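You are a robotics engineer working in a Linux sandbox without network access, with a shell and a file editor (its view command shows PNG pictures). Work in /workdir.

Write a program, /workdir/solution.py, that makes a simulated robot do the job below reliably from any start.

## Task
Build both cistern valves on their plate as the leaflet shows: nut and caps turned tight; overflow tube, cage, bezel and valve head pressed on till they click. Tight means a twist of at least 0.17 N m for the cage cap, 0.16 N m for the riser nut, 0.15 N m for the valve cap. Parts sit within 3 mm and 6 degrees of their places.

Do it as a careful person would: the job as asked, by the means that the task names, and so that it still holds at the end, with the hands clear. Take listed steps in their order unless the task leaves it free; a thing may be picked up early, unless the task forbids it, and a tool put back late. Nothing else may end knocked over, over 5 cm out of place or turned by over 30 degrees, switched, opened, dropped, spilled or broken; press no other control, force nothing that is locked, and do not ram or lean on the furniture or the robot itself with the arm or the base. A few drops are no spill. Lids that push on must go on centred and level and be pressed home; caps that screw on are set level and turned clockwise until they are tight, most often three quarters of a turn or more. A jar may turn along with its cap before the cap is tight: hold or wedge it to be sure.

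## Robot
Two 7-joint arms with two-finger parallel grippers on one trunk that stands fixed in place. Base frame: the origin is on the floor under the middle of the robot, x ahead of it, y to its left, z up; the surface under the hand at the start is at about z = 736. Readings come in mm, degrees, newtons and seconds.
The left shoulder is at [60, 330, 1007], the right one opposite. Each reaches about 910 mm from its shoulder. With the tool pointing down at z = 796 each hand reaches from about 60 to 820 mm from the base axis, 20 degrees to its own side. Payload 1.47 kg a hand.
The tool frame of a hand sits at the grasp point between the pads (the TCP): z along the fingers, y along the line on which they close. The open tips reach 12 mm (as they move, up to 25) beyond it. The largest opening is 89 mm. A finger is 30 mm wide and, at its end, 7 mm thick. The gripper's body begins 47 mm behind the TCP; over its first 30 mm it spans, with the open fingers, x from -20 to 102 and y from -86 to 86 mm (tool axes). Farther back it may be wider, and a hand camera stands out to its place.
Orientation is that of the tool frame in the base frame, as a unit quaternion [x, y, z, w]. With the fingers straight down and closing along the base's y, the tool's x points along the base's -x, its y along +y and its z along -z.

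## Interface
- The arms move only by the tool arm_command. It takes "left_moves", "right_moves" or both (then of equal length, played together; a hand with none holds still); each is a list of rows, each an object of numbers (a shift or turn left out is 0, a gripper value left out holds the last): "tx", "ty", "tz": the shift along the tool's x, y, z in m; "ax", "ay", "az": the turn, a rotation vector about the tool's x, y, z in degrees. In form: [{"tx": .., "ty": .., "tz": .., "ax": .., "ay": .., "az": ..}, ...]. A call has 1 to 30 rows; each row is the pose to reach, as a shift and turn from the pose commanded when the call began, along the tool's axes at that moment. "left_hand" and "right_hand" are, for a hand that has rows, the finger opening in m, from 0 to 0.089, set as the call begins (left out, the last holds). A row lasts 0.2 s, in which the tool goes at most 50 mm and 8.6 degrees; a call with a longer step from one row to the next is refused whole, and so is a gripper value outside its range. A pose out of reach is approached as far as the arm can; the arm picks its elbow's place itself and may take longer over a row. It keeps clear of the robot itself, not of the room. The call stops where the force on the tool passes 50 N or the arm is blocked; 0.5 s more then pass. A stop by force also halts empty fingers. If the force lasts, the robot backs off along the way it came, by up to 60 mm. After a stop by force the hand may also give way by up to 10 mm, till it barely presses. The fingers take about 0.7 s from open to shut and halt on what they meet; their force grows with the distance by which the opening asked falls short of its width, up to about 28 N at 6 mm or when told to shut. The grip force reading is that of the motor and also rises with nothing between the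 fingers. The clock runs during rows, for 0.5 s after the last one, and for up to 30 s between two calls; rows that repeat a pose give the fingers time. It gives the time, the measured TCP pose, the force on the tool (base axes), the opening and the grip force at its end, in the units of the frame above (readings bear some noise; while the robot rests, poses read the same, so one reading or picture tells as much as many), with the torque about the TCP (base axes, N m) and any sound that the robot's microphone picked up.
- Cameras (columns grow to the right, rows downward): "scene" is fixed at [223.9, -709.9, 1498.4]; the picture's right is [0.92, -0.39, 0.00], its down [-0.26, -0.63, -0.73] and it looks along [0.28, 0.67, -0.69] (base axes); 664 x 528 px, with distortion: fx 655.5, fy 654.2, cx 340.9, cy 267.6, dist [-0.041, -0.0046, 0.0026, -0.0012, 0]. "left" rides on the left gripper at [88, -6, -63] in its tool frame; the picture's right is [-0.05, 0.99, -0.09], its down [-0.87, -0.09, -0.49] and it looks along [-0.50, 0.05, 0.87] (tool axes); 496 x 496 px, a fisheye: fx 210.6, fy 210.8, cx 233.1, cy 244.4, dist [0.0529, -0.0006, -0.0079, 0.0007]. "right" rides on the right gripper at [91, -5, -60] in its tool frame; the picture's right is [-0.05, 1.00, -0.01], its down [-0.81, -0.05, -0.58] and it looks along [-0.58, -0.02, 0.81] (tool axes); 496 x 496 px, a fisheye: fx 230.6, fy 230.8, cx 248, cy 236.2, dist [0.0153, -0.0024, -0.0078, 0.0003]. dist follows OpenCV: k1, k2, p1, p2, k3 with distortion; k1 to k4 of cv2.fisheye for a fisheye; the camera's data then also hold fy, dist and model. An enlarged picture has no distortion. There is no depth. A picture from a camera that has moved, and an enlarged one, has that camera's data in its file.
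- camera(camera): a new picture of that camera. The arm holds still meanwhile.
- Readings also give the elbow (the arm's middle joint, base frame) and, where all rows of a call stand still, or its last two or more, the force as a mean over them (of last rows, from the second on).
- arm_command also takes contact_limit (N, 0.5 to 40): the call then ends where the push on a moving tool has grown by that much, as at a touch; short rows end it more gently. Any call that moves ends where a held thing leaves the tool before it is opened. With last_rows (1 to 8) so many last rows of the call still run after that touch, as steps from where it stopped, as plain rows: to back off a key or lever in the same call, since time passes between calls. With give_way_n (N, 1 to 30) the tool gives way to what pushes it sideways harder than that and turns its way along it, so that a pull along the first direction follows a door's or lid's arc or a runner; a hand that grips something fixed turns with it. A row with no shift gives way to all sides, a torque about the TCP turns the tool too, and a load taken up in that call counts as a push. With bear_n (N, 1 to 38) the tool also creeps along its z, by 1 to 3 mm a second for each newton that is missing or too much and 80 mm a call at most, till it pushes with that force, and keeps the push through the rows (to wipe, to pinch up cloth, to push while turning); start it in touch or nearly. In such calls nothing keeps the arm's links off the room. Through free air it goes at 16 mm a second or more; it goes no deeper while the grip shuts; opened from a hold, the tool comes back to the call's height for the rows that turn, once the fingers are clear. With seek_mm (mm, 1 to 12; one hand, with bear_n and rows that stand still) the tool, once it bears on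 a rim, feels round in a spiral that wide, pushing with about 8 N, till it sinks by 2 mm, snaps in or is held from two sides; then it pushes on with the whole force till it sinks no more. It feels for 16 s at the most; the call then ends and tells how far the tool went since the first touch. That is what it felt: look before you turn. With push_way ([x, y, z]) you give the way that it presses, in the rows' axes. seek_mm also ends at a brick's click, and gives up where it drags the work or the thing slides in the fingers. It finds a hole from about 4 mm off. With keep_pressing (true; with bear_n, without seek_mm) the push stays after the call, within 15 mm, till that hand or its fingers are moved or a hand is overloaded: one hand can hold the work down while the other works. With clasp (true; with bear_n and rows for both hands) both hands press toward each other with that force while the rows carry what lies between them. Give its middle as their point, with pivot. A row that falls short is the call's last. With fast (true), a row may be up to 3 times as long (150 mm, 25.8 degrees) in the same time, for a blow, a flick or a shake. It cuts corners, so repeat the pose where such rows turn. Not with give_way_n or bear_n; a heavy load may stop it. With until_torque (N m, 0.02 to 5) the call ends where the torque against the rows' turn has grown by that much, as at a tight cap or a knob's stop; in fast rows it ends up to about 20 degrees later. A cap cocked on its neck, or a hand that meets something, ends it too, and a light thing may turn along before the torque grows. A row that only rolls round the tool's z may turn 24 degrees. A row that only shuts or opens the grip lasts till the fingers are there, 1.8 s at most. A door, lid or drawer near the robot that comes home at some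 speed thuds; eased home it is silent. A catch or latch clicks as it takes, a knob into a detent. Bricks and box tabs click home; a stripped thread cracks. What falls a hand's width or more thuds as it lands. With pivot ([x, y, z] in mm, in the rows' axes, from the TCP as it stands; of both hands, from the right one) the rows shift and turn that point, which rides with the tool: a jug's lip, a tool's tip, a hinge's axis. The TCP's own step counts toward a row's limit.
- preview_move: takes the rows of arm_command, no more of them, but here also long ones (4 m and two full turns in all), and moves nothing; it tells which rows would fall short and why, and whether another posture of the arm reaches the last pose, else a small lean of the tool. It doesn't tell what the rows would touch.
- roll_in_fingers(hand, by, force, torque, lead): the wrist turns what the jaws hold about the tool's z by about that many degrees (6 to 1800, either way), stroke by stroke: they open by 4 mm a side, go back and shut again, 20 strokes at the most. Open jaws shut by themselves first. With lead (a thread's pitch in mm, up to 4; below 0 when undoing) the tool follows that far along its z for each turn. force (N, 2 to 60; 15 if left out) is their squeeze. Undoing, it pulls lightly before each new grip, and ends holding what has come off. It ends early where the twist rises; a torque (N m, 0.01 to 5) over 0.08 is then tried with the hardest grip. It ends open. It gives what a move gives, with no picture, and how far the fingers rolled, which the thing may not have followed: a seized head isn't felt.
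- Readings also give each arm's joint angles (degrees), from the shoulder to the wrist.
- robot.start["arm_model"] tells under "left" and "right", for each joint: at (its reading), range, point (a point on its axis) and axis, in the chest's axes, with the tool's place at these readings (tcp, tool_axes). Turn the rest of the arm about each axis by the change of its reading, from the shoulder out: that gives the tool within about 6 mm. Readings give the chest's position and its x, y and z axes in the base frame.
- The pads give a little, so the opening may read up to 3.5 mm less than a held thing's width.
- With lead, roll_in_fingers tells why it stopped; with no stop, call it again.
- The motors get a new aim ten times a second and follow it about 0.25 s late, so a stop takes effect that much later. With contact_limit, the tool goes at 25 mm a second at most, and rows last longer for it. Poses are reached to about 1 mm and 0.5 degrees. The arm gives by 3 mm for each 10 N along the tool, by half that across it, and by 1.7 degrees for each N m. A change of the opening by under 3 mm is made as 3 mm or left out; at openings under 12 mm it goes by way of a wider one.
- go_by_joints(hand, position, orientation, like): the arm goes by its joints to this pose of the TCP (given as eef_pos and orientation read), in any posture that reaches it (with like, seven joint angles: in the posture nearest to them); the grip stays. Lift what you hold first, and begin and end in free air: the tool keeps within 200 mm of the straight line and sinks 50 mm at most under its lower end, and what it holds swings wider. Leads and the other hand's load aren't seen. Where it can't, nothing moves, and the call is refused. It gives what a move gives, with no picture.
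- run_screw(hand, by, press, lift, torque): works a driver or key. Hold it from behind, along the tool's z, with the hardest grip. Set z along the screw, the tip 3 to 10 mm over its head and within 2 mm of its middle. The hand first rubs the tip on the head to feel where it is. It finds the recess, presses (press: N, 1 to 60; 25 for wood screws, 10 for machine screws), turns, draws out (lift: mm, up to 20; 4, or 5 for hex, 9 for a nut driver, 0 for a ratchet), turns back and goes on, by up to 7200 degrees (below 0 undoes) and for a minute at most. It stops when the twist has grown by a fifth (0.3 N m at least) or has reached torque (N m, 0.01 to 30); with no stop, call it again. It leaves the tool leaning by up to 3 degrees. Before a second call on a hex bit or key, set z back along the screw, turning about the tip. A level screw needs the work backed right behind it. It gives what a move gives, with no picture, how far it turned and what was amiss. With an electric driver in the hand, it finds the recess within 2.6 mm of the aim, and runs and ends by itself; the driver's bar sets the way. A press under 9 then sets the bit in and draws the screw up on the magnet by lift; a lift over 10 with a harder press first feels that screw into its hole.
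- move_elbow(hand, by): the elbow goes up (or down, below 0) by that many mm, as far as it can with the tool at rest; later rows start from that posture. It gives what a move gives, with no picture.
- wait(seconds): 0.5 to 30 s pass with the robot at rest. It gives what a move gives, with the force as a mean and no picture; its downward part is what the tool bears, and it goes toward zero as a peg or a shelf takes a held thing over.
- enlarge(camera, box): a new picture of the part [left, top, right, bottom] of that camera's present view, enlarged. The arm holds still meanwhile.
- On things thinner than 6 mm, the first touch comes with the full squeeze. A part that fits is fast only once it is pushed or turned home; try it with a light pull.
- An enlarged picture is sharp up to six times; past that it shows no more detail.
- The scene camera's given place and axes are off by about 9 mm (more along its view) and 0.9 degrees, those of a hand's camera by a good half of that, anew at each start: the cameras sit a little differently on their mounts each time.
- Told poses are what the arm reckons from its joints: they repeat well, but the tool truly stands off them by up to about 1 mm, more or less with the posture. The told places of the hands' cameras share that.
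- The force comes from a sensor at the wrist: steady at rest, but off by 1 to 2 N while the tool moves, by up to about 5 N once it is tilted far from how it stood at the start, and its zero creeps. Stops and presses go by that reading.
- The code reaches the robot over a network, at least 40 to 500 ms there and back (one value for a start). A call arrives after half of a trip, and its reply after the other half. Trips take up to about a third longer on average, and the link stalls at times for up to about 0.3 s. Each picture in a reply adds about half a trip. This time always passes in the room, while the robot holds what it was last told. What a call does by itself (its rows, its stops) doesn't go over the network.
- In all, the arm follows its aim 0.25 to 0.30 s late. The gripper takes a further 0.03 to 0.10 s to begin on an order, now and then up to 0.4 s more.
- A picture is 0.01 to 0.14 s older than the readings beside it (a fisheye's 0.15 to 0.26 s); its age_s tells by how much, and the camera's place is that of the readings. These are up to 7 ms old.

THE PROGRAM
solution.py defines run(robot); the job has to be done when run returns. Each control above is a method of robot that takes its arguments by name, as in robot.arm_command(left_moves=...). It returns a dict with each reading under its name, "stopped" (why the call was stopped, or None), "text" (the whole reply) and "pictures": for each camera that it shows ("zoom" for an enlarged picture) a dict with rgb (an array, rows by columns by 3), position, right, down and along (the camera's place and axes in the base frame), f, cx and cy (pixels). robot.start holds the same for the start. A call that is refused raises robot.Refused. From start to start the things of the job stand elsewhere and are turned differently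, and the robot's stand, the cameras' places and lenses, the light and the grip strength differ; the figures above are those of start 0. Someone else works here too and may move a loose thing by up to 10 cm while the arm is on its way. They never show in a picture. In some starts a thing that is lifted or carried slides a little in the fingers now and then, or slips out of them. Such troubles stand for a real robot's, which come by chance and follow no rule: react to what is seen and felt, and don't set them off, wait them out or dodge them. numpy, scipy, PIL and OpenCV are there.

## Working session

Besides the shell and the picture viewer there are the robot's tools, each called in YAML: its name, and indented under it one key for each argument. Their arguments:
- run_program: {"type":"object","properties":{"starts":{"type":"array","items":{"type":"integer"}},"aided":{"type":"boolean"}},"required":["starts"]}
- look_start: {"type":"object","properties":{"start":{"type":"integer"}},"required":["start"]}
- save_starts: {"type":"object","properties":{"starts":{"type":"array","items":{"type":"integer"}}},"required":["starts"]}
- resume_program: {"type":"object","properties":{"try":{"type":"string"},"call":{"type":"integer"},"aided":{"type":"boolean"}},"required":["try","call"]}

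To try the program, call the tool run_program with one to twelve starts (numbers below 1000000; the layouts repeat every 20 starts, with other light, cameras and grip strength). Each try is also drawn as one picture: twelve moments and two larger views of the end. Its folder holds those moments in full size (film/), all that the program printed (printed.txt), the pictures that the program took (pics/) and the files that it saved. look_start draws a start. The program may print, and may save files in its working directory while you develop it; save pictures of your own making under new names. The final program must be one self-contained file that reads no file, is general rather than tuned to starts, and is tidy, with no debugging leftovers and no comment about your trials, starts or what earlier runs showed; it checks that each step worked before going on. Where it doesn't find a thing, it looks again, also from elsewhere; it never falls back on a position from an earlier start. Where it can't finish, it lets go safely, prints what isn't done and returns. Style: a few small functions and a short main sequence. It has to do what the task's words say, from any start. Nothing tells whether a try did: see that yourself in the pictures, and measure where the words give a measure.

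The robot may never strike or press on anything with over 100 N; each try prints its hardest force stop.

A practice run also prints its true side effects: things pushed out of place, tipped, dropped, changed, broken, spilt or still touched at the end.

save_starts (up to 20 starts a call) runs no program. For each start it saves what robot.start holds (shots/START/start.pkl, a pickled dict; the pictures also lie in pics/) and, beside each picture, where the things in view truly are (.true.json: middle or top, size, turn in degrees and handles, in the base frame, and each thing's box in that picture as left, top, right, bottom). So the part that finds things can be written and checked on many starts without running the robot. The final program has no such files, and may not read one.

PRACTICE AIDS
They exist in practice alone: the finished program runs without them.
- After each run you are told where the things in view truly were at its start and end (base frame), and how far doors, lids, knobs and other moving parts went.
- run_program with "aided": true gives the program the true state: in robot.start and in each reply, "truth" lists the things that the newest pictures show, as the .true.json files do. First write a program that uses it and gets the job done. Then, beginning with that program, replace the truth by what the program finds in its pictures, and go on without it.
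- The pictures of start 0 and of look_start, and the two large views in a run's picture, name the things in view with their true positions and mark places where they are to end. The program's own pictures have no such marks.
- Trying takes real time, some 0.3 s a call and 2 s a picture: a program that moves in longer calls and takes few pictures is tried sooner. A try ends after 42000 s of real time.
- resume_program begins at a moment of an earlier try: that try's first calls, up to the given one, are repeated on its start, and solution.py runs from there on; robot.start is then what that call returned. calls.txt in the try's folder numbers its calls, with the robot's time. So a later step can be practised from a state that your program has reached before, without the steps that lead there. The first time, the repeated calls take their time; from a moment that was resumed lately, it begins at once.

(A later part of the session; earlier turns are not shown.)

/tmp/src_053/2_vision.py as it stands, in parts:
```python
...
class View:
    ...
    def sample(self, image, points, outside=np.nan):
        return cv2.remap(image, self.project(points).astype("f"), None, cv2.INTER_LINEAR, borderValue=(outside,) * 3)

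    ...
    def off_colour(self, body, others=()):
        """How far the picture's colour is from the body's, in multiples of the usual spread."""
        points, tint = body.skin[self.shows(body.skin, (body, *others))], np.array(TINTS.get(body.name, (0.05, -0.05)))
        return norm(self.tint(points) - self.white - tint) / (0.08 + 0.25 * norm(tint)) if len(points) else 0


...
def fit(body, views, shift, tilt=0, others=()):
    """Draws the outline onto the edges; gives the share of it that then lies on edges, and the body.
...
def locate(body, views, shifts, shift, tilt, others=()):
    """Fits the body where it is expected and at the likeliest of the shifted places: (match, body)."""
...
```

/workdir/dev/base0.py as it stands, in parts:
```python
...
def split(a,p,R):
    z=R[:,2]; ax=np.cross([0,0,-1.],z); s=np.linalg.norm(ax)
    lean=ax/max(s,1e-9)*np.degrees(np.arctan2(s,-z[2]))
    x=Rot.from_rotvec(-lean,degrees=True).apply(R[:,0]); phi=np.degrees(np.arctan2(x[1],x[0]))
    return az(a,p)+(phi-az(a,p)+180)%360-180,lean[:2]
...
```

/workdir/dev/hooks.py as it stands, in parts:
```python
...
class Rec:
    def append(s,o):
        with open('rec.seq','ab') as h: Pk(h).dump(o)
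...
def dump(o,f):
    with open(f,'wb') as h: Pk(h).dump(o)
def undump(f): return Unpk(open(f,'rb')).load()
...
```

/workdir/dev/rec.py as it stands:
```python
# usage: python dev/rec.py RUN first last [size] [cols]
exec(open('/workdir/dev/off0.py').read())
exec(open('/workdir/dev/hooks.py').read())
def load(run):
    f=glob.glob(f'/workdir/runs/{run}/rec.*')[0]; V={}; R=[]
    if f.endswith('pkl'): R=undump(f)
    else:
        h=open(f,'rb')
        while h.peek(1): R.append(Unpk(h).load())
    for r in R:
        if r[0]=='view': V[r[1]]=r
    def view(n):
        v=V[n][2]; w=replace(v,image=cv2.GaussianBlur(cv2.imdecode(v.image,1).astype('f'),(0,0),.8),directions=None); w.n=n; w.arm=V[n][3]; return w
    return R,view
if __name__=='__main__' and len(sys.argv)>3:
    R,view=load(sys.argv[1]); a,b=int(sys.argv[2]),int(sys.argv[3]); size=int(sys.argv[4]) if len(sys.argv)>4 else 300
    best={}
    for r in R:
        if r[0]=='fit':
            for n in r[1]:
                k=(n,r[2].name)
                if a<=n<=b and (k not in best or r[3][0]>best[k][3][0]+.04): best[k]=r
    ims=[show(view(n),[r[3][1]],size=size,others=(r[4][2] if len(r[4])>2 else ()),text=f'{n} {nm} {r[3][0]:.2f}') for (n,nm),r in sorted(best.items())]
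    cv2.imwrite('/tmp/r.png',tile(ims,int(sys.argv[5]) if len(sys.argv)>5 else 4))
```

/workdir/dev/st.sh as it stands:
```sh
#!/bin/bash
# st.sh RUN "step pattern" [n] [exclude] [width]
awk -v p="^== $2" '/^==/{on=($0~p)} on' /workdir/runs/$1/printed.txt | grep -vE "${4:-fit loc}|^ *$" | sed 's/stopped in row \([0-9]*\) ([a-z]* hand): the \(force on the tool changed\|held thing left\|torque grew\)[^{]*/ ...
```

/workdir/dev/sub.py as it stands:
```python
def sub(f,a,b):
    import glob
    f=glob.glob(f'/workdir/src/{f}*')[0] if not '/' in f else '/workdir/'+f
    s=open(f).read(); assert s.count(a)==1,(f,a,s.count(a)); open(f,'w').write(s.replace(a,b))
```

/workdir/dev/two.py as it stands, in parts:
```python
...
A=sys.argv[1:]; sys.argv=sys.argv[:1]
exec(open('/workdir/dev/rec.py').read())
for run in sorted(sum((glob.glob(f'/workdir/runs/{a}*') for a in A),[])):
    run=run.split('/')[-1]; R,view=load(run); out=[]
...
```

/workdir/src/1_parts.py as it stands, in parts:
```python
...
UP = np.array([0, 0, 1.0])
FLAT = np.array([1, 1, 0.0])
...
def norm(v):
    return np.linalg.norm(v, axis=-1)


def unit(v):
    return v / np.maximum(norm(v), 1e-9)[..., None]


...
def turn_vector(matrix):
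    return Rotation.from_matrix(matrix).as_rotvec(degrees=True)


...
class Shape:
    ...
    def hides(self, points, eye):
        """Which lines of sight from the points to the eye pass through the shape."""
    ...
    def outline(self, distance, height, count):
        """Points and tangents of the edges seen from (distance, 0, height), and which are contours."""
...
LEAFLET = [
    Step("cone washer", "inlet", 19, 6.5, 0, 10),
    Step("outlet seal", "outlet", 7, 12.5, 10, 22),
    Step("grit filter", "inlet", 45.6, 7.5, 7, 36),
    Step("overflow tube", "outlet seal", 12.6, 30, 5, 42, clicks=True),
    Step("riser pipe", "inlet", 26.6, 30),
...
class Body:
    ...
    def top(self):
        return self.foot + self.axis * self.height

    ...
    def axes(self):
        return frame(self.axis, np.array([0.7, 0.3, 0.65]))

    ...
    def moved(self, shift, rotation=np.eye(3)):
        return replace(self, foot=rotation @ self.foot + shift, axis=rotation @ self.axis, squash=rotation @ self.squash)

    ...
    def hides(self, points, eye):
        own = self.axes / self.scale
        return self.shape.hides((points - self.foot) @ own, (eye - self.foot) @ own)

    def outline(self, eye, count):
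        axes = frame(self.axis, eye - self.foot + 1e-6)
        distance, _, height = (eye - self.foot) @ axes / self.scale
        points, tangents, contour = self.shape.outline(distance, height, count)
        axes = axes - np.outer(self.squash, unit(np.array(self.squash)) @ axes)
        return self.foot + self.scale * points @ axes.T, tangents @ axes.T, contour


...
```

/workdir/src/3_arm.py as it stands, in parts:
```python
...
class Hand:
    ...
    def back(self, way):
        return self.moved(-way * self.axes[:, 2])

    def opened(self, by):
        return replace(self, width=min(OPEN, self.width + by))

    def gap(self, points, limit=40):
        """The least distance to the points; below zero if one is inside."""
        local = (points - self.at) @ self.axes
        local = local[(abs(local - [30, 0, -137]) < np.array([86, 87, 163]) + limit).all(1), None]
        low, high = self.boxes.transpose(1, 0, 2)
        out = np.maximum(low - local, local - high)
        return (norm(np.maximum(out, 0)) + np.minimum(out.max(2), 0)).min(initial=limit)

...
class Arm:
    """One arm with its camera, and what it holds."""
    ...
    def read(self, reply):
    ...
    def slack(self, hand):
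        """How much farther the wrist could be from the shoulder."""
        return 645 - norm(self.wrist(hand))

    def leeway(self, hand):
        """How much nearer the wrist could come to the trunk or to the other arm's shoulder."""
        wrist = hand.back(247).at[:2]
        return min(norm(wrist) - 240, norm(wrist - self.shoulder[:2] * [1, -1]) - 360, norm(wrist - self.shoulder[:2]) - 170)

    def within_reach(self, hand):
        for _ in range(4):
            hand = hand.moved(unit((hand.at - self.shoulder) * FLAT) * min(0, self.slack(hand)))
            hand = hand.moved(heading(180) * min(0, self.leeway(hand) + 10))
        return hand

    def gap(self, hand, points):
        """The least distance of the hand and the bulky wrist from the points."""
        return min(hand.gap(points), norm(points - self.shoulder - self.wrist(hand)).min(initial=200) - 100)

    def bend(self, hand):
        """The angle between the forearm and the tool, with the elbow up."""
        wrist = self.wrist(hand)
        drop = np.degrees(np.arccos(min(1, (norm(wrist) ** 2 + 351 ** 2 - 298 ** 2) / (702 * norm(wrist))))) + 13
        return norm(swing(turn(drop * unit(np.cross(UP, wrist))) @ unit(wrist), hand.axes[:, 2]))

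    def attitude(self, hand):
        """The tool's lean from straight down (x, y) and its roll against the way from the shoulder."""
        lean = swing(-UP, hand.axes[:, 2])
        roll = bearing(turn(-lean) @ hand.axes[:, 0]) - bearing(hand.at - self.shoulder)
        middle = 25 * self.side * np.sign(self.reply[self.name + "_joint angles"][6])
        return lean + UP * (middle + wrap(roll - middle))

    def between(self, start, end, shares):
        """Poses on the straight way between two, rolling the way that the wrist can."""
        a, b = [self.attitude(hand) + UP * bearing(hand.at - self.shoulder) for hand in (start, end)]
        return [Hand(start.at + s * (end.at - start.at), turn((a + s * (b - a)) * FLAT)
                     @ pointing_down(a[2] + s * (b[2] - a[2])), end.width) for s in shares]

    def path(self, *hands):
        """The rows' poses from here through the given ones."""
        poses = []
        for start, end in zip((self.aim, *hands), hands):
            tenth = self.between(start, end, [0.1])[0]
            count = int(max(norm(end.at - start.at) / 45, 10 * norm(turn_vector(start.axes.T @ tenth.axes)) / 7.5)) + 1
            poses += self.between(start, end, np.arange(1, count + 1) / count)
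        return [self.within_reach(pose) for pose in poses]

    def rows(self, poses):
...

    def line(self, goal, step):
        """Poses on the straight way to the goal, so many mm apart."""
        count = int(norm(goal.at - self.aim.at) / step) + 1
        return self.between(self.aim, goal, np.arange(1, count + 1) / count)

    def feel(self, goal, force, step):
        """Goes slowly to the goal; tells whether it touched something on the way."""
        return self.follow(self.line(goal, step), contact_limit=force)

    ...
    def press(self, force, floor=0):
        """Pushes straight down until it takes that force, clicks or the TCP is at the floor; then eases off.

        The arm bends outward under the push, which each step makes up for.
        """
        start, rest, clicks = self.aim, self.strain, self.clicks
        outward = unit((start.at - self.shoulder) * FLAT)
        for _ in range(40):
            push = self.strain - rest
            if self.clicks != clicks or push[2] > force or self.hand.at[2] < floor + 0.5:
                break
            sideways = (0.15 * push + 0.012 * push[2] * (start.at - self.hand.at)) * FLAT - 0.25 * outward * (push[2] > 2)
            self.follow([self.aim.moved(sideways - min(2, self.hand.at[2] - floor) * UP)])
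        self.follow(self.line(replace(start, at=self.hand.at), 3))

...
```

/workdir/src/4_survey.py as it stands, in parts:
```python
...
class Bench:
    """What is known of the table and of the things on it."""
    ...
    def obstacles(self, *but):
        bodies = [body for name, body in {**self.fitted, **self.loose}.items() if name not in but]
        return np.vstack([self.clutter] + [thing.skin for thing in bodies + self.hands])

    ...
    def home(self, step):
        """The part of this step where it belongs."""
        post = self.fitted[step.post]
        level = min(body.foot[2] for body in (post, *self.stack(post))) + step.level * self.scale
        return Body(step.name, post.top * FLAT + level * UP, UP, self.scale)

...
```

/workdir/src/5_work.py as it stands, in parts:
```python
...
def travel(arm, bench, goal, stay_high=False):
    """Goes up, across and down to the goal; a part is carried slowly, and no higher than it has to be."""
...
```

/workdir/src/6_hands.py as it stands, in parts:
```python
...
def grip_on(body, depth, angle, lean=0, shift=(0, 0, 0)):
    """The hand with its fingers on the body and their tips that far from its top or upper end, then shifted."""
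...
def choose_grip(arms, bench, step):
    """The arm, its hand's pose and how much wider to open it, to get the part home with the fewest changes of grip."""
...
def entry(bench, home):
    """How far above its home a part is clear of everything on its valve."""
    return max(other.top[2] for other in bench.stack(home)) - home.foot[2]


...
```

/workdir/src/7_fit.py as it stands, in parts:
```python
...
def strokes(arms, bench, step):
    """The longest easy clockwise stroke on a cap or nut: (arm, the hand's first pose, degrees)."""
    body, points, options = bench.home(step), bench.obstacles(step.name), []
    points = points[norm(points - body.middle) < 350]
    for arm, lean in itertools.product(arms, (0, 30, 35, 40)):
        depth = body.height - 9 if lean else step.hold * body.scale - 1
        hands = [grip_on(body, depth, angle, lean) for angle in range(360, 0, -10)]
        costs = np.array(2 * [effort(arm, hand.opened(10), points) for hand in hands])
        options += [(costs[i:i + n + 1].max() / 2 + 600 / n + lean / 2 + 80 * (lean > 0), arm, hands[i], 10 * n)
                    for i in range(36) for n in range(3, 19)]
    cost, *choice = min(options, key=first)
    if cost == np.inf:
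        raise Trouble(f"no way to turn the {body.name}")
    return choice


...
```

```bash
cd /workdir && cat > dev/insp.py <<'E'
import sys
A=sys.argv[1:]; sys.argv=sys.argv[:1]
exec(open('/workdir/dev/rec.py').read())
import collections
def stats(v,b,others):
    points,tangents,weights=v.outline(b,others)
    if not len(points): return None
    span=.5
    across = unit(np.cross(points - v.eye, tangents))
    step = max(span / 8, 0.6 * np.median((points - v.eye) @ v.axes[:, 2]) / v.focal)
    offsets = np.arange(-9, 10) * step
    line = points[:, None] + offsets[:, None] * across[:, None]
    values = sum(v.sample(v.image, line + k * tangents[:, None]) for k in (-0.6, 0, 0.6)) / 3
    change = np.nan_to_num(norm(values[:, 2:] - values[:, :-2]) / (values.mean((1, 2))[:, None] + 25))
    a, b_, c = change[:, :-2], change[:, 1:-1], change[:, 2:]
    peaks = b_ * (b_ >= np.maximum(a, c))
    best = np.arange(len(points)), (peaks * np.exp(-(offsets[2:-2] / span) ** 2)).argmax(1)
    fine = np.clip(0.5 * (c - a) / (2 * b_ - a - c + 1e-9), -1, 1)
    off=offsets[2:-2][best[1]] + step * fine[best]
    return weights,off,peaks[best],np.median(change.min(1)),step
out=[]
for run in sorted(sum((glob.glob(f'/workdir/runs/{a}*') for a in A[1:]),[])):
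    run=run.split('/')[-1]
    try: R,view=load(run)
    except Exception as e: print(run,e); continue
    for r in R:
        if r[0]=='locate' and len(r[1])==1 and len(r[4])==4 and tuple(r[4][1])==(1,1,3):
            m,b=r[3]; v=view(r[1][0]); stack=r[4][3]; home=r[2]
            out.append((run,r[1][0],b.name,1,m,v.off_colour(b,stack),(b.foot-home.foot)[2],stats(v,b,stack)))
            i=[s.name for s in LEAFLET].index(b.name)
            names={x.name for x in stack}|{b.name}
            nxt=next((s for s in LEAFLET[i+1:] if s.post in names),None)
            if nxt and m>.45:
                h=replace(home,name=nxt.name).moved((nxt.level-LEAFLET[i].level)*home.scale*UP); st=[*stack,b]
                rise=max(o.top[2] for o in st)-h.foot[2]+2
                mm,bb=locate(h,[v],np.outer(np.arange(-3,rise,.5),UP),(1,1,3),2,st)
                out.append((run,r[1][0],nxt.name,0,mm,v.off_colour(bb,st),(bb.foot-h.foot)[2],stats(v,bb,st)))
pickle.dump(out,open(A[0],'wb'))
E
(python dev/insp.py /tmp/i0.pkl 057 060_start[12] & python dev/insp.py /tmp/i1.pkl 059 060_start3; wait) 2>&1 | tail
cat > /tmp/a.py <<'E'
import pickle,numpy as np,collections
O=pickle.load(open('/tmp/i0.pkl','rb'))+pickle.load(open('/tmp/i1.pkl','rb'))
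def sc(s,th):
    if s is None: return 0
    w,off,pk,noise,step=s
    return w@(np.minimum(pk/th,1)**2*np.exp(-(off/.5)**2))/(10+w.sum())
names=list(dict.fromkeys(o[2] for o in O))
for th in (.08,.04):
  print(th)
  for n in names:
    P=sorted(sc(o[7],th)-.03*o[5]**2 for o in O if o[2]==n and o[3]); N=sorted((sc(o[7],th)-.03*o[5]**2 for o in O if o[2]==n and not o[3]),reverse=True)
    print('%-17s pos'%n,' '.join('%.2f'%x for x in P[:6]),'med %.2f'%np.median(P),'| neg',' '.join('%.2f'%x for x in N[:4]),'med %.2f'%np.median(N) if N else '')
E
python /tmp/a.py
```

```text
0.08
cone washer       pos -1.54 -1.22 -0.96 -0.95 -0.88 -0.68 med 0.74 | neg  
grit filter       pos 0.56 0.59 0.60 0.61 0.62 0.63 med 0.68 | neg 0.29 0.28 0.28 0.27 med -0.13
outlet seal       pos 0.04 0.04 0.05 0.13 0.14 0.15 med 0.76 | neg  
overflow tube     pos 0.36 0.46 0.72 0.73 0.74 0.74 med 0.78 | neg -0.67 -0.78 -0.90 -0.91 med -1.23
riser pipe        pos 0.67 0.72 0.72 0.73 0.75 0.75 med 0.78 | neg 0.17 0.15 0.09 0.06 med -0.02
half flush float  pos 0.72 0.73 0.74 0.74 0.75 0.75 med 0.78 | neg -0.01 -0.03 -0.04 -0.09 med -0.16
riser nut         pos 0.24 0.25 0.25 0.30 0.53 0.54 med 0.67 | neg 0.26 0.23 0.23 0.23 med 0.19
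float spacer      pos 0.72 0.76 0.76 0.77 0.78 0.79 med 0.80 | neg 0.03 0.03 0.02 0.02 med -0.06
float stop        pos 0.58 0.58 0.67 0.67 0.67 0.68 med 0.70 | neg 0.23 0.22 0.21 0.19 med 0.14
full flush float  pos 0.73 0.77 0.78 0.79 0.79 0.79 med 0.81 | neg 0.14 0.07 0.05 0.03 med -0.01
fill float        pos 0.72 0.73 0.73 0.74 0.75 0.76 med 0.79 | neg 0.10 0.05 -0.00 -0.03 med -0.13
valve cage        pos 0.15 0.15 0.21 0.31 0.32 0.32 med 0.50 | neg 0.06 0.05 0.05 0.04 med -0.06
valve head        pos 0.62 0.66 0.68 0.69 0.69 0.70 med 0.71 | neg 0.04 0.01 0.00 -0.00 med -0.15
cage cap          pos 0.77 0.78 0.79 0.79 0.80 0.80 med 0.82 | neg 0.23 0.21 0.20 0.20 med 0.12
diaphragm         pos 0.43 0.69 0.69 0.72 0.72 0.73 med 0.75 | neg 0.31 0.31 0.30 0.30 med 0.25
button bezel      pos 0.76 0.77 0.78 0.78 0.78 0.78 med 0.80 | neg 0.17 0.17 0.16 0.15 med 0.08
valve cap         pos 0.43 0.75 0.75 0.75 0.76 0.76 med 0.77 | neg -0.20 -0.23 -0.24 -0.28 med -0.35
ring button       pos 0.71 0.71 0.71 0.71 0.72 0.72 med 0.73 | neg 0.31 0.31 0.30 0.30 med 0.28
centre button     pos 0.27 0.28 0.40 0.45 0.47 0.49 med 0.56 | neg 0.55 0.54 0.53 0.52 med 0.49
0.04
cone washer       pos -1.51 -1.19 -0.93 -0.92 -0.84 -0.65 med 0.78 | neg  
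grit filter       pos 0.58 0.63 0.63 0.64 0.65 0.69 med 0.70 | neg 0.33 0.33 0.30 0.28 med -0.05
outlet seal       pos 0.10 0.14 0.14 0.22 0.23 0.24 med 0.82 | neg  
overflow tube     pos 0.47 0.50 0.77 0.78 0.80 0.80 med 0.83 | neg -0.55 -0.66 -0.77 -0.83 med -1.13
riser pipe        pos 0.75 0.78 0.80 0.81 0.81 0.82 med 0.84 | neg 0.27 0.18 0.18 0.11 med 0.03
half flush float  pos 0.72 0.73 0.74 0.75 0.76 0.76 med 0.78 | neg 0.06 0.03 0.02 0.01 med -0.06
riser nut         pos 0.38 0.39 0.41 0.43 0.59 0.60 med 0.71 | neg 0.34 0.33 0.32 0.32 med 0.29
float spacer      pos 0.74 0.77 0.77 0.78 0.78 0.79 med 0.81 | neg 0.19 0.10 0.09 0.06 med -0.03
float stop        pos 0.58 0.59 0.67 0.68 0.68 0.68 med 0.71 | neg 0.30 0.30 0.29 0.29 med 0.20
full flush float  pos 0.75 0.77 0.79 0.79 0.80 0.80 med 0.81 | neg 0.22 0.16 0.12 0.11 med 0.02
fill float        pos 0.75 0.77 0.77 0.79 0.79 0.80 med 0.80 | neg 0.15 0.13 0.09 0.02 med -0.07
valve cage        pos 0.17 0.18 0.27 0.34 0.34 0.34 med 0.52 | neg 0.18 0.16 0.08 0.08 med -0.01
valve head        pos 0.72 0.74 0.76 0.76 0.77 0.77 med 0.77 | neg 0.19 0.17 0.08 0.08 med -0.09
cage cap          pos 0.81 0.81 0.82 0.82 0.83 0.84 med 0.86 | neg 0.38 0.38 0.27 0.24 med 0.21
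diaphragm         pos 0.49 0.71 0.72 0.77 0.77 0.77 med 0.79 | neg 0.39 0.36 0.35 0.35 med 0.34
button bezel      pos 0.78 0.78 0.78 0.78 0.79 0.79 med 0.80 | neg 0.31 0.30 0.30 0.29 med 0.18
valve cap         pos 0.49 0.78 0.78 0.78 0.79 0.79 med 0.81 | neg -0.08 -0.09 -0.13 -0.15 med -0.27
ring button       pos 0.73 0.74 0.74 0.75 0.75 0.75 med 0.76 | neg 0.40 0.40 0.39 0.38 med 0.36
centre button     pos 0.33 0.33 0.44 0.53 0.56 0.59 med 0.63 | neg 0.61 0.60 0.59 0.57 med 0.56
```

```bash
cd /workdir && cat > dev/insp.py <<'E'
import sys
A=sys.argv[1:]; sys.argv=sys.argv[:1]
exec(open('/workdir/dev/rec.py').read())
from types import SimpleNamespace
def bare(v,b,stack):
    step=next(s for s in LEAFLET if s.name==b.name); post=next(x for x in stack if x.name==step.post)
    inv=SimpleNamespace(hides=lambda p,e:~b.hides(p,e))
    oth=[inv,*[x for x in stack if x is not post]]
    return fit(post,[v],(1,1,1),0,oth)[0], v.outline(post,oth)[2].sum()
out=[]
for run in sorted(sum((glob.glob(f'/workdir/runs/{a}*') for a in A[1:]),[])):
    run=run.split('/')[-1]
    try: R,view=load(run)
    except Exception as e: print(run,e); continue
    for r in R:
        if r[0]=='locate' and len(r[1])==1 and len(r[4])==4 and tuple(r[4][1])==(1,1,3):
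            m,b=r[3]; v=view(r[1][0]); stack=r[4][3]; home=r[2]
            out.append((run,r[1][0],b.name,1,m,v.off_colour(b,stack),(b.foot-home.foot)[2],bare(v,b,stack)))
            i=[s.name for s in LEAFLET].index(b.name)
            names={x.name for x in stack}|{b.name}
            nxt=next((s for s in LEAFLET[i+1:] if s.post in names),None)
            if nxt and m>.45:
                h=replace(home,name=nxt.name).moved((nxt.level-LEAFLET[i].level)*home.scale*UP); st=[*stack,b]
                rise=max(o.top[2] for o in st)-h.foot[2]+2
                mm,bb=locate(h,[v],np.outer(np.arange(-3,rise,.5),UP),(1,1,3),2,st)
                out.append((run,r[1][0],nxt.name,0,mm,v.off_colour(bb,st),(bb.foot-h.foot)[2],bare(v,bb,st)))
pickle.dump(out,open(A[0],'wb'))
E
(python dev/insp.py /tmp/i0.pkl 057 060_start[12] & python dev/insp.py /tmp/i1.pkl 059 060_start3; wait) 2>&1 | tail
cat > /tmp/a.py <<'E'
import pickle,numpy as np,collections
O=pickle.load(open('/tmp/i0.pkl','rb'))+pickle.load(open('/tmp/i1.pkl','rb'))
names=list(dict.fromkeys(o[2] for o in O))
for n in names:
    f=lambda o:(o[4]-.03*o[5]**2-o[7][0],o[7][0],o[6])
    P=sorted(f(o) for o in O if o[2]==n and o[3] and o[5]<2.6); N=sorted((f(o) for o in O if o[2]==n and not o[3]),reverse=True)
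    print('%-16s w%2.0f pos'%(n,np.median([o[7][1] for o in O if o[2]==n])),' '.join('%.2f(%.2f,%.0f)'%x for x in P[:4]),'med %.2f'%np.median(P,0)[0],'| neg',' '.join('%.2f(%.2f,%.0f)'%x for x in N[:4]),'med %.2f'%np.median(N,0)[0] if N else '')
print([round(o[6],1) for o in O if o[2]=='centre button' and not o[3]],[round(o[6],1) for o in O if o[2]=='centre button' and o[3]])
E
python /tmp/a.py | sed 's/np.float64//g'
```

```text
cone washer      w18 pos 0.39(0.25,-1) 0.41(0.32,-0) 0.41(0.27,-1) 0.42(0.34,-1) med 0.49 | neg  
grit filter      w49 pos 0.17(0.51,-0) 0.19(0.39,-1) 0.22(0.49,-0) 0.24(0.46,-0) med 0.32 | neg -0.31(0.52,1) -0.37(0.66,0) -0.39(0.67,-0) -0.40(0.67,-0) med -0.78
outlet seal      w48 pos 0.42(0.15,-2) 0.50(0.15,-0) 0.51(0.08,-1) 0.55(0.16,-0) med 0.65 | neg  
overflow tube    w110 pos 0.15(0.19,1) 0.33(0.12,1) 0.56(0.17,-1) 0.59(0.15,1) med 0.63 | neg -1.42(0.74,2) -1.57(0.68,0) -1.62(0.85,0) -1.65(0.75,0) med -1.99
riser pipe       w42 pos 0.62(0.05,1) 0.68(0.04,1) 0.68(0.04,0) 0.68(0.05,0) med 0.73 | neg -0.46(0.60,41) -0.59(0.76,-4) -0.63(0.67,34) -0.67(0.76,0) med -0.77
half flush float w64 pos 0.43(0.27,-1) 0.54(0.21,-1) 0.56(0.18,-1) 0.56(0.21,-0) med 0.60 | neg -0.71(0.60,1) -0.71(0.60,11) -0.71(0.70,9) -0.75(0.65,1) med -0.81
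riser nut        w44 pos -0.00(0.25,0) 0.01(0.24,1) 0.03(0.21,0) 0.08(0.23,6) med 0.56 | neg -0.38(0.65,-1) -0.39(0.62,-1) -0.47(0.63,-1) -0.47(0.72,-1) med -0.50
float spacer     w18 pos 0.56(0.16,-0) 0.57(0.22,-1) 0.57(0.23,-1) 0.61(0.21,0) med 0.63 | neg -0.57(0.60,36) -0.58(0.61,36) -0.59(0.62,38) -0.61(0.63,35) med -0.69
float stop       w 5 pos 0.47(0.20,-0) 0.48(0.19,2) 0.49(0.10,-0) 0.49(0.10,1) med 0.55 | neg 0.17(0.00,1) 0.15(0.00,0) 0.13(0.09,-1) 0.11(0.08,0) med -0.07
full flush float w25 pos 0.54(0.20,0) 0.61(0.13,-1) 0.63(0.18,-1) 0.63(0.16,-0) med 0.66 | neg -0.56(0.70,19) -0.61(0.68,17) -0.63(0.65,18) -0.64(0.61,19) med -0.71
fill float       w48 pos 0.64(0.13,-1) 0.65(0.09,-1) 0.66(0.10,2) 0.66(0.07,-1) med 0.70 | neg -0.70(0.79,43) -0.70(0.75,32) -0.74(0.74,32) -0.79(0.72,30) med -0.85
valve cage       w36 pos -0.21(0.42,0) 0.05(0.10,-1) 0.07(0.09,-1) 0.21(0.09,2) med 0.30 | neg -0.14(0.17,-1) -0.22(0.13,-0) -0.29(0.31,-0) -0.30(0.36,-0) med -0.38
valve head       w94 pos 0.48(0.15,0) 0.52(0.17,0) 0.54(0.15,0) 0.54(0.17,0) med 0.56 | neg -0.71(0.75,7) -0.77(0.76,-0) -0.78(0.79,0) -0.79(0.79,10) med -0.90
cage cap         w96 pos 0.54(0.32,4) 0.59(0.28,4) 0.62(0.20,0) 0.64(0.19,0) med 0.70 | neg -0.34(0.44,-3) -0.44(0.62,-3) -0.44(0.65,-2) -0.50(0.68,-3) med -0.59
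diaphragm        w 6 pos 0.16(0.27,7) 0.59(0.11,1) 0.60(0.10,1) 0.65(0.07,-0) med 0.67 | neg -0.09(0.29,7) -0.12(0.44,10) -0.12(0.38,9) -0.12(0.38,6) med -0.15
button bezel     w123 pos 0.58(0.19,1) 0.59(0.20,-1) 0.60(0.18,-1) 0.61(0.18,0) med 0.66 | neg -0.53(0.70,-0) -0.60(0.72,-0) -0.62(0.76,0) -0.63(0.73,-0) med -0.72
valve cap        w108 pos 0.29(0.15,3) 0.60(0.18,4) 0.60(0.16,1) 0.60(0.18,0) med 0.64 | neg -0.95(0.75,13) -1.02(0.78,15) -1.02(0.78,17) -1.05(0.77,15) med -1.10
ring button      w20 pos 0.48(0.24,-0) 0.49(0.24,-1) 0.51(0.23,-1) 0.53(0.18,-0) med 0.55 | neg 0.03(0.29,-2) 0.01(0.30,-4) -0.01(0.31,-2) -0.10(0.35,-3) med -0.20
centre button    w19 pos 0.21(0.06,-1) 0.22(0.06,-1) 0.35(0.06,-0) 0.37(0.09,-0) med 0.46 | neg 0.28(0.26,-1) 0.13(0.39,-1) 0.12(0.38,-0) 0.09(0.40,-1) med 0.04
[(-1.3), (-1.1), (-0.8), (-1.2), (-1.2), (-1.0), (-0.7), (-0.1), (-0.9), (-0.9), (-0.9), (-1.9), (-0.6), (-1.6), (-1.1), (-1.9)] [(-1.0), (0.4), (-0.4), (-0.9), (-0.1), (-0.0), (0.7), (-0.8), (-1.1), (-1.1), (0.2), (-1.4), (-0.5), (0.1), (-0.1), (-0.3), (0.1)]
```

```bash
cd /workdir && cat dev/reg.py; cat > /tmp/a.py <<'E'
exec(open('/workdir/dev/rec.py').read())
import sys
def state(run,n):
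    n,ds,bench=undump(f'/workdir/runs/{run}/state{n}.pkl'); arms=[]; bench.__dict__={**Bench().__dict__,**bench.__dict__}
    for d in ds:
        a=Arm.__new__(Arm); a.__dict__.update(d); a.reply={a.name+'_joint angles':[0]*7}; arms.append(a)
    return arms,bench
arms,bench=state('060_start36',500)
step=LEAFLET[6]; bench.loose.pop(step.name); body=bench.home(step); points=bench.obstacles(step.name); points=points[norm(points-body.middle)<350]
print(body.foot,bench.fitted['seat'].foot)
for arm in arms:
  for lean in (30,35,40,45):
    s=''
    for angle in range(0,360,10):
        hand=grip_on(body,body.height-9,angle,lean).opened(10)
        c='S' if min(arm.slack(hand), arm.slack(hand.moved(40 * UP)))<2 else 'L' if arm.leeway(hand)<2 else 'R' if abs(arm.attitude(hand)[2])>145 else 'B' if arm.bend(hand)<20 else 'h' if min(hand.gap(points),hand.back(25).gap(points))<.5 else 'W' if arm.gap(hand,points)<.5 else '.'
        s+=c
    print(arm.name[0],lean,s)
E
python /tmp/a.py
```

```text
exec(open('/workdir/dev/gr.py').read().split("if __name__")[0].replace("exec(open('/workdir/dev/rec.py').read())","exec(open('/workdir/dev/rec.py').read().split('if __name__')[0])"))
seen=set()
for d in sorted(glob.glob('/workdir/runs/05[479]_*'),reverse=True):
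    s=int(d.split('start')[1])%20
    if s in seen or s%2!=int(sys.argv[1]): continue
    seen.add(s); f=min(glob.glob(d+'/state*.pkl'),key=lambda f:int(f.split('state')[1][:-4]))
    out=[]
    for k in(3,6,11):
        arms,b=state(f); b.blocked=[]
        for st in LEAFLET[:k]: b.loose.pop(st.name,None); b.fitted[st.name]=b.home(st)
        if k==6:
            b.loose.pop('riser nut')
            try: a,h,n=strokes(arms,b,LEAFLET[k]); out.append(f'nut {a.name[0]}{n}')
            except Trouble as e: out.append(str(e))
        else: out.append(', '.join(chain(arms,b,LEAFLET[k])).replace('lean','').replace('room','r').replace('tilt',''))
    import re
    print(s,re.sub(r' w\d+| \d+s| r22','',' || '.join(out)),flush=True)
[ 555.96 -165.49  762.05] [568.85 -29.9  750.59]
l 30 hhhhhSSSSSSSSSSSSSSSSSShhhhhhBBBBBBh
l 35 hhhhhSSSSSSSSSSSSSSSSSShhhhhhBBBBBBh
l 40 LLLLhSSSSSSSSSSSSSSSSSShhhhhhBBBBBB.
l 45 LLLLLSSSSSSSSSSSSSSSSSShhhhhhhhBB.hh
r 30 BBBBBBhhhhhhhhhhhRRRRRRRhhhhhhhhhhhB
r 35 hhhhhhhhhhhhhhhhhRRRRRRRhhhhhhhhhhhh
r 40 hh.hh..hh.hh.hh.hRRRRRRRhhhhhhhh.hh.
r 45 h.hh.hh.hh.hhhhhhRSSSSSRhhhhhhhhh.hh
```

```bash
cd /workdir && sed -i '/^for arm in arms:/,$d' /tmp/a.py && cp /tmp/a.py dev/state.py && sed -i '/^arms,bench=state/,$d' dev/state.py && cat >> /tmp/a.py <<'E'
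pipe=bench.fitted['riser pipe']
for sc in (1.0,1.05,1.087,1.11):
  k=sc/bench.scale; base=bench.fitted['inlet'].foot
  P=replace(pipe,scale=sc,foot=base+(pipe.foot-base)*k); B=replace(body,scale=sc,foot=base+(body.foot-base)*k)
  for sh in (0,4):
    print(sc,sh,' '.join('%d: %.1f/%.1f/%.1f'%(lean,min(grip_on(B,B.height-9,a,lean,(sh,0,0)).opened(10).gap(P.skin) for a in range(0,60,10)),min(grip_on(B,B.height-9,a,lean,(sh,0,0)).opened(10).back(25).gap(P.skin) for a in range(0,60,10)),grip_on(B,B.height-9,0,lean,(sh,0,0)).lowest-base[2]) for lean in (30,35,40,45,50,55)))
E
python /tmp/a.py; grep -h " strokes" runs/05[79]*/printed.txt runs/060*/printed.txt | awk '{gsub(/[\[\]]/," "); l=sqrt($3*$3+$4*$4); if(l>5) printf "%s %.0f %s; ",$2,l,$NF}'
```

```text
[ 555.96 -165.49  762.05] [568.85 -29.9  750.59]
1.0 0 30: -1.6/10.5/12.1 35: 4.6/12.4/11.0 40: 9.3/12.8/10.0 45: 9.1/13.5/9.0 50: 9.5/14.5/8.1 55: 9.8/15.7/7.3
1.0 4 30: -2.7/7.3/14.1 35: 0.8/12.3/13.3 40: 7.5/12.5/12.5 45: 9.8/12.9/11.8 50: 9.8/13.5/11.2 55: 9.8/14.4/10.6
1.05 0 30: -1.1/9.6/12.6 35: 3.3/12.9/11.5 40: 3.8/13.4/10.5 45: 3.6/14.2/9.5 50: 4.7/14.9/8.6 55: 10.0/15.8/7.8
1.05 4 30: -4.0/5.9/14.6 35: 1.4/12.6/13.8 40: 6.4/12.7/13.1 45: 6.4/13.1/12.4 50: 6.2/13.8/11.7 55: 10.0/14.8/11.1
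1.087 0 30: -1.9/8.8/13.0 35: -0.2/13.3/11.9 40: 0.0/13.7/10.9 45: -0.2/14.2/9.9 50: 1.7/15.0/9.0 55: 8.3/15.9/8.2
1.087 4 30: -4.0/5.9/15.0 35: 0.4/12.9/14.2 40: 2.3/13.0/13.5 45: 2.4/13.5/12.7 50: 2.1/14.2/12.1 55: 8.3/15.3/11.5
1.11 0 30: -1.2/8.7/13.3 35: -2.1/13.4/12.2 40: -1.8/13.7/11.1 45: -2.0/14.3/10.2 50: -0.2/15.1/9.3 55: 6.6/16.1/8.5
1.11 4 30: -5.2/5.0/15.3 35: 1.1/13.1/14.5 40: 0.0/13.3/13.7 45: 0.1/13.8/13.0 50: -0.2/14.5/12.3 55: 6.6/15.3/11.8
right 40 180; right 40 180; right 40 180; right 40 180; right 40 170; right 40 180; right 40 180; right 40 180; right 40 180; left 30 70; right 40 180; left 40 120; right 40 40; right 40 180; right 40 180; right 40 180; right 40 180; right 40 180; right 40 40; right 40 180; left 30 70; left 40 120; right 40 170; 
```

```bash
cd /workdir && cat dev/sub.py && python - <<'E'
exec(open('dev/sub.py').read())
sub('7_','''    for arm, lean in itertools.product(arms, (0, 30, 35, 40)):
        depth = body.height - 9 if lean else step.hold * body.scale - 1
''','''    for arm, lean in itertools.product(arms, (0, 30, 35, 40, 47, 55)):
        depth = 12.5 / body.scale ** 3 if lean else step.hold * body.scale - 1  # a longer riser leaves the hand less room
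''')
E
cat > /tmp/a.py <<'E'
exec(open('/workdir/dev/state.py').read())
seen=set()
for d in sorted(glob.glob('/workdir/runs/05[479]_*')+glob.glob('/workdir/runs/060_*'),reverse=True):
    s=int(d.split('start')[1])%20
    if s in seen or s%2!=int(sys.argv[1]): continue
    seen.add(s); n=min(int(f.split('state')[1][:-4]) for f in glob.glob(d+'/state*.pkl'))
    arms,b=state(d.split('/')[-1],n); out=[]
    for st in LEAFLET[:6]: b.loose.pop(st.name,None); b.fitted[st.name]=b.home(st)
    b.loose.pop('riser nut')
    try: a,h,n=strokes(arms,b,LEAFLET[6]); out.append(f'{a.name[0]}{n} lean {norm(a.attitude(h)[:2]):.0f}')
    except Trouble as e: out.append(str(e))
    print(s,'%.3f'%b.scale,b.fitted['inlet'].foot[:2].round(),*out,end='; ',flush=True)
E
python /tmp/a.py 0 > /tmp/o0 & python /tmp/a.py 1 > /tmp/o1; wait; cat /tmp/o0 /tmp/o1; echo; for s in 4 24 5 25 7 27 11 31 16 36 19 39; do echo -n "$s: "; grep -h -m1 -o "scale [0-9.]*" $(ls runs/0[56]*_start$s/printed.txt | head -1); done | tr '\n' ' '
```

```text
def sub(f,a,b):
    import glob
    f=glob.glob(f'/workdir/src/{f}*')[0] if not '/' in f else '/workdir/'+f
    s=open(f).read(); assert s.count(a)==1,(f,a,s.count(a)); open(f,'w').write(s.replace(a,b))
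16 1.087 [ 557. -166.] r180 lean 40; 4 0.988 [489. -23.] r180 lean 40; 12 0.996 [481. -39.] r180 lean 40; 18 1.073 [543. -25.] r180 lean 40; 14 0.991 [ 510. -163.] r180 lean 40; 6 1.071 [550.   6.] r180 lean 40; 0 0.963 [502. -13.] r180 lean 40; 8 1.070 [543.  10.] r180 lean 40; 2 1.080 [500.  87.] l150 lean 40; 10 0.981 [ 459. -184.] r180 lean 40; 19 0.962 [490.  14.] r170 lean 40; 15 1.018 [612.  27.] r160 lean 47; 11 1.021 [ 623. -155.] r180 lean 40; 7 1.083 [ 497. -156.] r180 lean 40; 5 1.077 [ 508. -137.] r180 lean 40; 17 1.084 [523. -21.] r180 lean 40; 3 1.058 [472.  -0.] r180 lean 40; 13 0.992 [565.  42.] r170 lean 40; 1 1.003 [ 503. -105.] r180 lean 40; 9 1.004 [496. -12.] r180 lean 40; 
4: scale 0.989 24: scale 0.988 5: scale 1.074 25: scale 1.079 7: scale 1.083 27: scale 1.085 11: scale 1.019 31: scale 1.022 16: 36: scale 1.086 19: 39: scale 0.961 ls: cannot access 'runs/0[56]*_start16/printed.txt': No such file or directory
ls: cannot access 'runs/0[56]*_start19/printed.txt': No such file or directory
```

```bash
cd /workdir && python - <<'E'
exec(open('dev/sub.py').read())
sub('7_','''    for arm, lean in itertools.product(arms, (0, 30, 35, 40, 47, 55)):
        depth = 12.5 / body.scale ** 3 if lean else step.hold * body.scale - 1  # a longer riser leaves the hand less room
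''','''    overhang = entry(bench, body) - body.height  # of the post, which the leaning hand has to reach past
    for arm, lean in itertools.product(arms, (0, 30, 35, 40, 47, 55)):
        depth = min(13, 100 - overhang) if lean else step.hold * body.scale - 1
''')
E
cat > /tmp/b.py <<'E'
exec(open('/workdir/dev/state.py').read())
arms,bench=state('060_start39',936)
step=LEAFLET[11]; arm,hand,room=choose_grip(arms,bench,step); body=bench.loose[step.name]
print(body.foot,body.top,hand.at,arm.attitude(hand),arm.leeway(hand),arm.slack(hand))
hover=hand.opened(room).back(60); print('hover',hover.at,arm.leeway(hover))
above=hover.moved((body.middle - hover.at - hover.axes @ arm.eye) * FLAT); print('above',above.at,arm.leeway(above),arm.within_reach(above).at)
def follow(poses,*a,**k):
    P=[arm.aim]+poses
    print(' '.join('%.0f/%.1f'%(norm(a.at-b.at),norm(turn_vector(a.axes.T@b.axes))) for a,b in zip(P,P[1:]))); arm.aim=arm.hand=poses[-1]
arm.follow=follow; arm.untwist=lambda *a:0
travel(arm,bench,above,True); travel(arm,bench,hover)
E
python /tmp/b.py
```

```text
[344.43 555.06 784.39] [243.07 512.02 759.62] [261.77 524.88 777.53] [  1.96 -51.19 -16.77] 17.759398497497415 513.5247858685412
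hover [215.03 523.1  815.11] 19.468473954781672
above [295.67 493.02 815.11] -8.439300566311488 [295.67 493.02 815.11]
11/0.1 43/7.4 43/7.4 43/7.4 43/7.4 43/7.4 43/7.4 43/7.4 43/7.4 41/7.4 40/7.4 44/7.4 67/7.4
0/0.0 0/0.0 0/0.0
0/0.0 43/0.0 43/0.0
42/0.0 42/0.0 0/0.0 0/0.0
```

```bash
cd /workdir && python - <<'E'
exec(open('dev/sub.py').read())
sub('3_','''    def path(self, *hands):
        """The rows' poses from here through the given ones."""
        poses = []
        for start, end in zip((self.aim, *hands), hands):
            tenth = self.between(start, end, [0.1])[0]
            count = int(max(norm(end.at - start.at) / 45, 10 * norm(turn_vector(start.axes.T @ tenth.axes)) / 7.5)) + 1
            poses += self.between(start, end, np.arange(1, count + 1) / count)
        return [self.within_reach(pose) for pose in poses]
''','''    def steps(self, start, end, shift, angle=8):
        """Poses on the straight way between two, at most so far apart."""
        tenths = self.between(start, end, np.linspace(0, 1, 11))
        turning = 10 * max(norm(turn_vector(a.axes.T @ b.axes)) for a, b in zip(tenths, tenths[1:]))
        count = int(max(norm(end.at - start.at) / shift, turning / angle)) + 1
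        return self.between(start, end, np.arange(1, count + 1) / count)

    def path(self, *hands):
        """The rows' poses from here through the given ones."""
        poses = [self.aim]
        for start, end in zip((self.aim, *hands), hands):
            for pose in self.steps(start, end, 45, 7.5):
                poses += self.steps(poses[-1], self.within_reach(pose), 49)
        return poses[1:]
''')
sub('3_','''    def line(self, goal, step):
        """Poses on the straight way to the goal, so many mm apart."""
        count = int(norm(goal.at - self.aim.at) / step) + 1
        return self.between(self.aim, goal, np.arange(1, count + 1) / count)

''','')
sub('3_','self.follow(self.line(goal, step), contact_limit=force)','self.follow(self.steps(self.aim, goal, step), contact_limit=force)')
sub('3_','self.follow(self.line(replace(start, at=self.hand.at), 3))','self.follow(self.steps(self.aim, replace(start, at=self.hand.at), 3))')
E
grep -n "\.line(" src/*.py; python /tmp/b.py;  python /tmp/a.py 0 > /tmp/o0 & python /tmp/a.py 1 > /tmp/o1; wait; cat /tmp/o0 /tmp/o1 | sed 's/\[[^]]*\] //g'; grep -B3 -A3 "was stopped on its way" runs/060_start{12,35}/printed.txt | grep -v "fit loc" | cut -c17-260
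```

```text
[344.43 555.06 784.39] [243.07 512.02 759.62] [261.77 524.88 777.53] [  1.96 -51.19 -16.77] 17.759398497497415 513.5247858685412
hover [215.03 523.1  815.11] 19.468473954781672
above [295.67 493.02 815.11] -8.439300566311488 [295.67 493.02 815.11]
11/0.1 43/7.4 43/7.4 43/7.4 43/7.4 43/7.4 43/7.4 43/7.4 43/7.4 41/7.4 40/7.4 44/7.4 34/3.7 34/3.7
0/0.0 0/0.0 0/0.0
0/0.0 43/0.0 43/0.0
42/0.0 42/0.0 0/0.0 0/0.0
16 1.087 r180 lean 40; 4 0.988 r180 lean 40; 12 0.996 r180 lean 40; 18 1.073 r180 lean 40; 14 0.991 r180 lean 40; 6 1.071 r180 lean 40; 0 0.963 r180 lean 40; 8 1.070 r180 lean 40; 2 1.080 l150 lean 40; 10 0.981 r180 lean 40; 19 0.962 r170 lean 40; 15 1.018 r160 lean 47; 11 1.021 r180 lean 40; 7 1.083 r180 lean 40; 5 1.077 r180 lean 40; 17 1.084 r180 lean 40; 3 1.058 r180 lean 40; 13 0.992 r170 lean 40; 1 1.003 r180 lean 40; 9 1.004 r180 lean 40; /printed.txt-  LOAD riser nut right 0.86 [ 0.07 -0.02  0.29]
/printed.txt-  held [ 0.18  0.07 39.15] [0.02 0.05] [] q [-27.5, 15.0, 16.7, 127.2, -6.9, 38.6, 64.1]
/printed.txt-  #639 813s arm_ r {} 19 [419.3, -114.0, 914.3] F [0.4, -0.5, 0.0] M [0.05, 0.08, 0.01] w 0.0 19.6 stopped in row 18 (right hand): the held thing left the tool; the commanded 
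/printed.txt:At the riser nut: the right arm was stopped on its way.
/printed.txt-  LOAD riser nut right 0.11 [0.11 0.01 9.99]
/printed.txt-  held [ 0.18  0.07 39.15] [0.02 0.05] [] q [-8.5, -7.6, 38.7, 132.7, 5.8, 53.3, -0.4]

/printed.txt-  LOAD float stop right 0.85 [-0.6  -0.61 -0.06]
/printed.txt-  held [-0.1  -0.63 31.54] [0.22 0.24] [([-1.1, 1.1, -6.9], 0)] q [1.6, 2.0, -6.6, 144.4, -0.2, 33.4, 5.2]
/printed.txt-  #954 1324s arm_ r {} 19 [465.6, -307.1, 808.8] F [0.4, 0.7, 0.1] M [-0.1, 0.06, 0.02] w 0.0 20.8 stopped in row 5 (right hand): the held thing left the tool; the commanded  
/printed.txt:At the float stop: the right arm was stopped on its way.
/printed.txt-  LOAD float stop right 0.09 [-0.03 -0.13  9.62]
/printed.txt-  held [-0.1  -0.63 31.54] [0.22 0.24] [([8.6, 44.3, 22.9], 0)] q [5.8, 4.1, -2.4, 141.7, -0.4, 34.0, 6.2]

/printed.txt-  LOAD button bezel left 0.77 [-0.25 -0.45 -0.41]
/printed.txt-  held [-0.06 -0.22 36.38] [ 0.12 -0.09] [([0.1, 0.3, -7.7], 0)] q [22.0, 27.8, -26.3, 109.9, 16.5, 45.8, -13.2]
/printed.txt-  #1571 2221s arm_ l {} 11 [568.0, 270.5, 845.1] F [0.6, 0.5, -0.3] M [-0.06, 0.07, -0.05] w 0.0 22.8 stopped in row 6 (left hand): the held thing left the tool; the commanded p 
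/printed.txt:At the button bezel: the left arm was stopped on its way.
/printed.txt-  LOAD button bezel left 0.02 [-0.05  0.03 -0.03]
/printed.txt-  held [-0.06 -0.22 36.38] [ 0.12 -0.09] [([-28.9, -49.3, 54.0], 0)] q [30.3, 18.0, -24.9, 117.4, 10.3, 46.2, -7.5]
```

```bash
cd /workdir && dev/st.sh 060_start24 "riser nut" 60 "fit loc|^ 2[0-9]:" 200 | tail -12;  dev/st.sh 060_start24 "riser nut" 60 "fit loc" 900 | grep "^ [0-9]*:" | tail -2 ; dev/st.sh 060_start24 "riser nut" 60 | grep -c "^ [0-9]*:"; dev/st.sh 060_start24 "float stop" 30 | tail -5; grep -h "TRUE float stop\|TRUE fill float" runs/05[79]*/printed.txt runs/060*/printed.txt | sed 's/.*TRUE \([a-z ]*\) .*levels/\1/' | sort | tr '\n' ' '
```

```text
 LOAD riser nut right 0.86 [0.38 -0.03 -0.19]
 held [0.27 0.38 39.69] [-0.17 0.09] []
 measure riser pipe right 0.86 [-0.3 -0.44 -0.17]
 LOAD riser nut right 0.85 [-0.16 -0.19 0.]
 held [0.08 0.23 39.69] [-0.01 0.16] []
 lower #594 [20. 104.7 85.34 13.] 107.1<0.4> 106.0<0.3> 105.1<0.9> 104.2<0.8> 103.0<0.6> 102.9<0.6> 102.0<0.6> 100.7<0.8> 87.1<0.6> 86.4<0.4> 85.6<0.3> 84.5<0.8> 84.5<0.3> 83.1<1.0> 82.1<0.3> 81.1<0.4
 put_on riser nut [0.19 0.49 20.1] low 20.0 rise 104.7
 after 0.69 col 0.3 [0.25 0.07 11.43] right riser nut
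 strokes right [20. 34.64 115.95] 180
 #841 ['right: row 5 (row 5: joint 5 6 7 at its end (1 is at the shoulder); short by 45.0 mm and 1.0 degrees)'] [30.8 33.5 10.5 51.9 174.1 -94.7 -175.5]
 #842 untwist right [30.1 -4.4 5.1 95.7 0.3 88.7 -0.3] None
 after 0.68 col 0.4 [0.32 0.13 2.05] right riser nut
 24:0.06(0,4) 48:0.08(3,7) 72:0.10(4,6) 96:0.10(2,6) 120:0.16(2,7) 122:0.16(2,7) 124:0.18(1,8) 126:0.16(2,6) 128:0.18(3,8) 130:0.19(3,7) 132:0.20(2,8) 134:0.18(1,6) 136:0.16(2,9) 138:0.19(1,9) 140:0.20(2,8) 142:0.19(1,9) 144:0.18(1,9) 146:0.18(2,9) 148:0.21(2,7) 150:0.18(1,9) 152:0.19(2,11) 154:0.20(1,8) 156:0.19(0,8) 158:0.16(1,8) 160:0.19(4,7) 162:0.19(0,9) 164:0.19(1,8) 166:0.20(1,8) 168:0.20(1,8) 170:0.19(1,8) 172:0.23(2,7) 174:0.19(1,7) 176:0.22(3,6) 178:0.22(0,9) 180:0.21(2,7)
 24:0.05(1,4) 48:0.08(1,6) 72:0.08(1,5) 96:0.13(1,4) 98:0.11(3,6) 100:0.11(1,4) 102:0.12(1,7) 104:0.13(1,7) 106:0.13(1,7) 108:0.14(1,7) 110:0.12(1,6) 112:0.15(1,7) 114:0.14(1,8) 116:0.15(1,7) 118:0.17(2,7) 120:0.15(2,8) 122:0.18(1,8) 124:0.19(1,7) 126:0.16(3,10) 128:0.15(2,8) 130:0.17(1,8) 132:0.15(3,8) 134:0.14(1,8) 136:0.14(3,8) 138:0.19(1,9) 140:0.20(1,9) 142:0.19(1,10) 144:0.19(1,8) 146:0.17(1,8) 148:0.20(3,6) 150:0.19(1,10) 152:0.18(1,9) 154:0.22(1,7) 156:0.21(1,9) 158:0.18(1,7) 160:0.18(1,10) 162:0.20(0,7) 164:0.23(0,9) 166:0.21(2,7) 168:0.22(2,9) 170:0.23(0,6) 172:0.24(1,8) 174:0.22(1,8) 176:0.24(0,6) 178:0.22(0,8) 180:0.25(1,9)
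9
 held [-0.53 0.24 32.39] [-0.32 0.01] [([-0.3 -0.9 -5.7] 0)]
 lower #926 [4.5 81.89 81.89 0.] 84.1<0.8> 83.5<0.6> 81.9<1.0> 81.9<0.2> 81.0<0.2> 79.8<0.2> 78.7<0.2> 77.8<0.3> 4.5<0.1> end [-0.16 -0.04]
 put_on float stop [-0.11 0.03 4.52] low 4.5 rise 81.9
 after 0.69 col 0.8 [-0.58 -0.48 1.23] right float stop
 TRUE float stop [489.0 -24.0 798.0] yaw 80.0 tilt 0 levels [41.49 55.67]
fill float [38.81 79.44] fill float [38.89 78.78] fill float [39.78 80.4 ] fill float [42.1  82.21] fill float [42.13 82.27] fill float [42.15 82.32] fill float [43.58 83.06] fill float [44.82 84.91] fill float [48.2  88.37] fill float [48.2  88.38] fill float [48.38 88.71] fill float [51.44 91.59] fill float [53.57 92.99] fill float [54.99 95.24] fill float [55.03 95.3 ] fill float [55.03 95.56] fill float [55.47 95.82] fill float [55.67 95.15] fill float [57.28 97.86] float stop [24.93 38.89] float stop [25.58 38.81] float stop [25.94 39.78] float stop [28.4 42.1] float stop [28.42 42.13] float stop [28.44 42.15] float stop [30.08 43.58] float stop [31.77 44.82] float stop [34.14 48.2 ] float stop [34.14 48.2 ] float stop [35.28 48.38] float stop [37.43 51.44] float stop [39.41 53.57] float stop [41.25 54.99] float stop [41.28 55.03] float stop [41.49 55.67] float stop [41.52 55.03] float stop [42.36 55.47] float stop [44.36 57.28] 
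```

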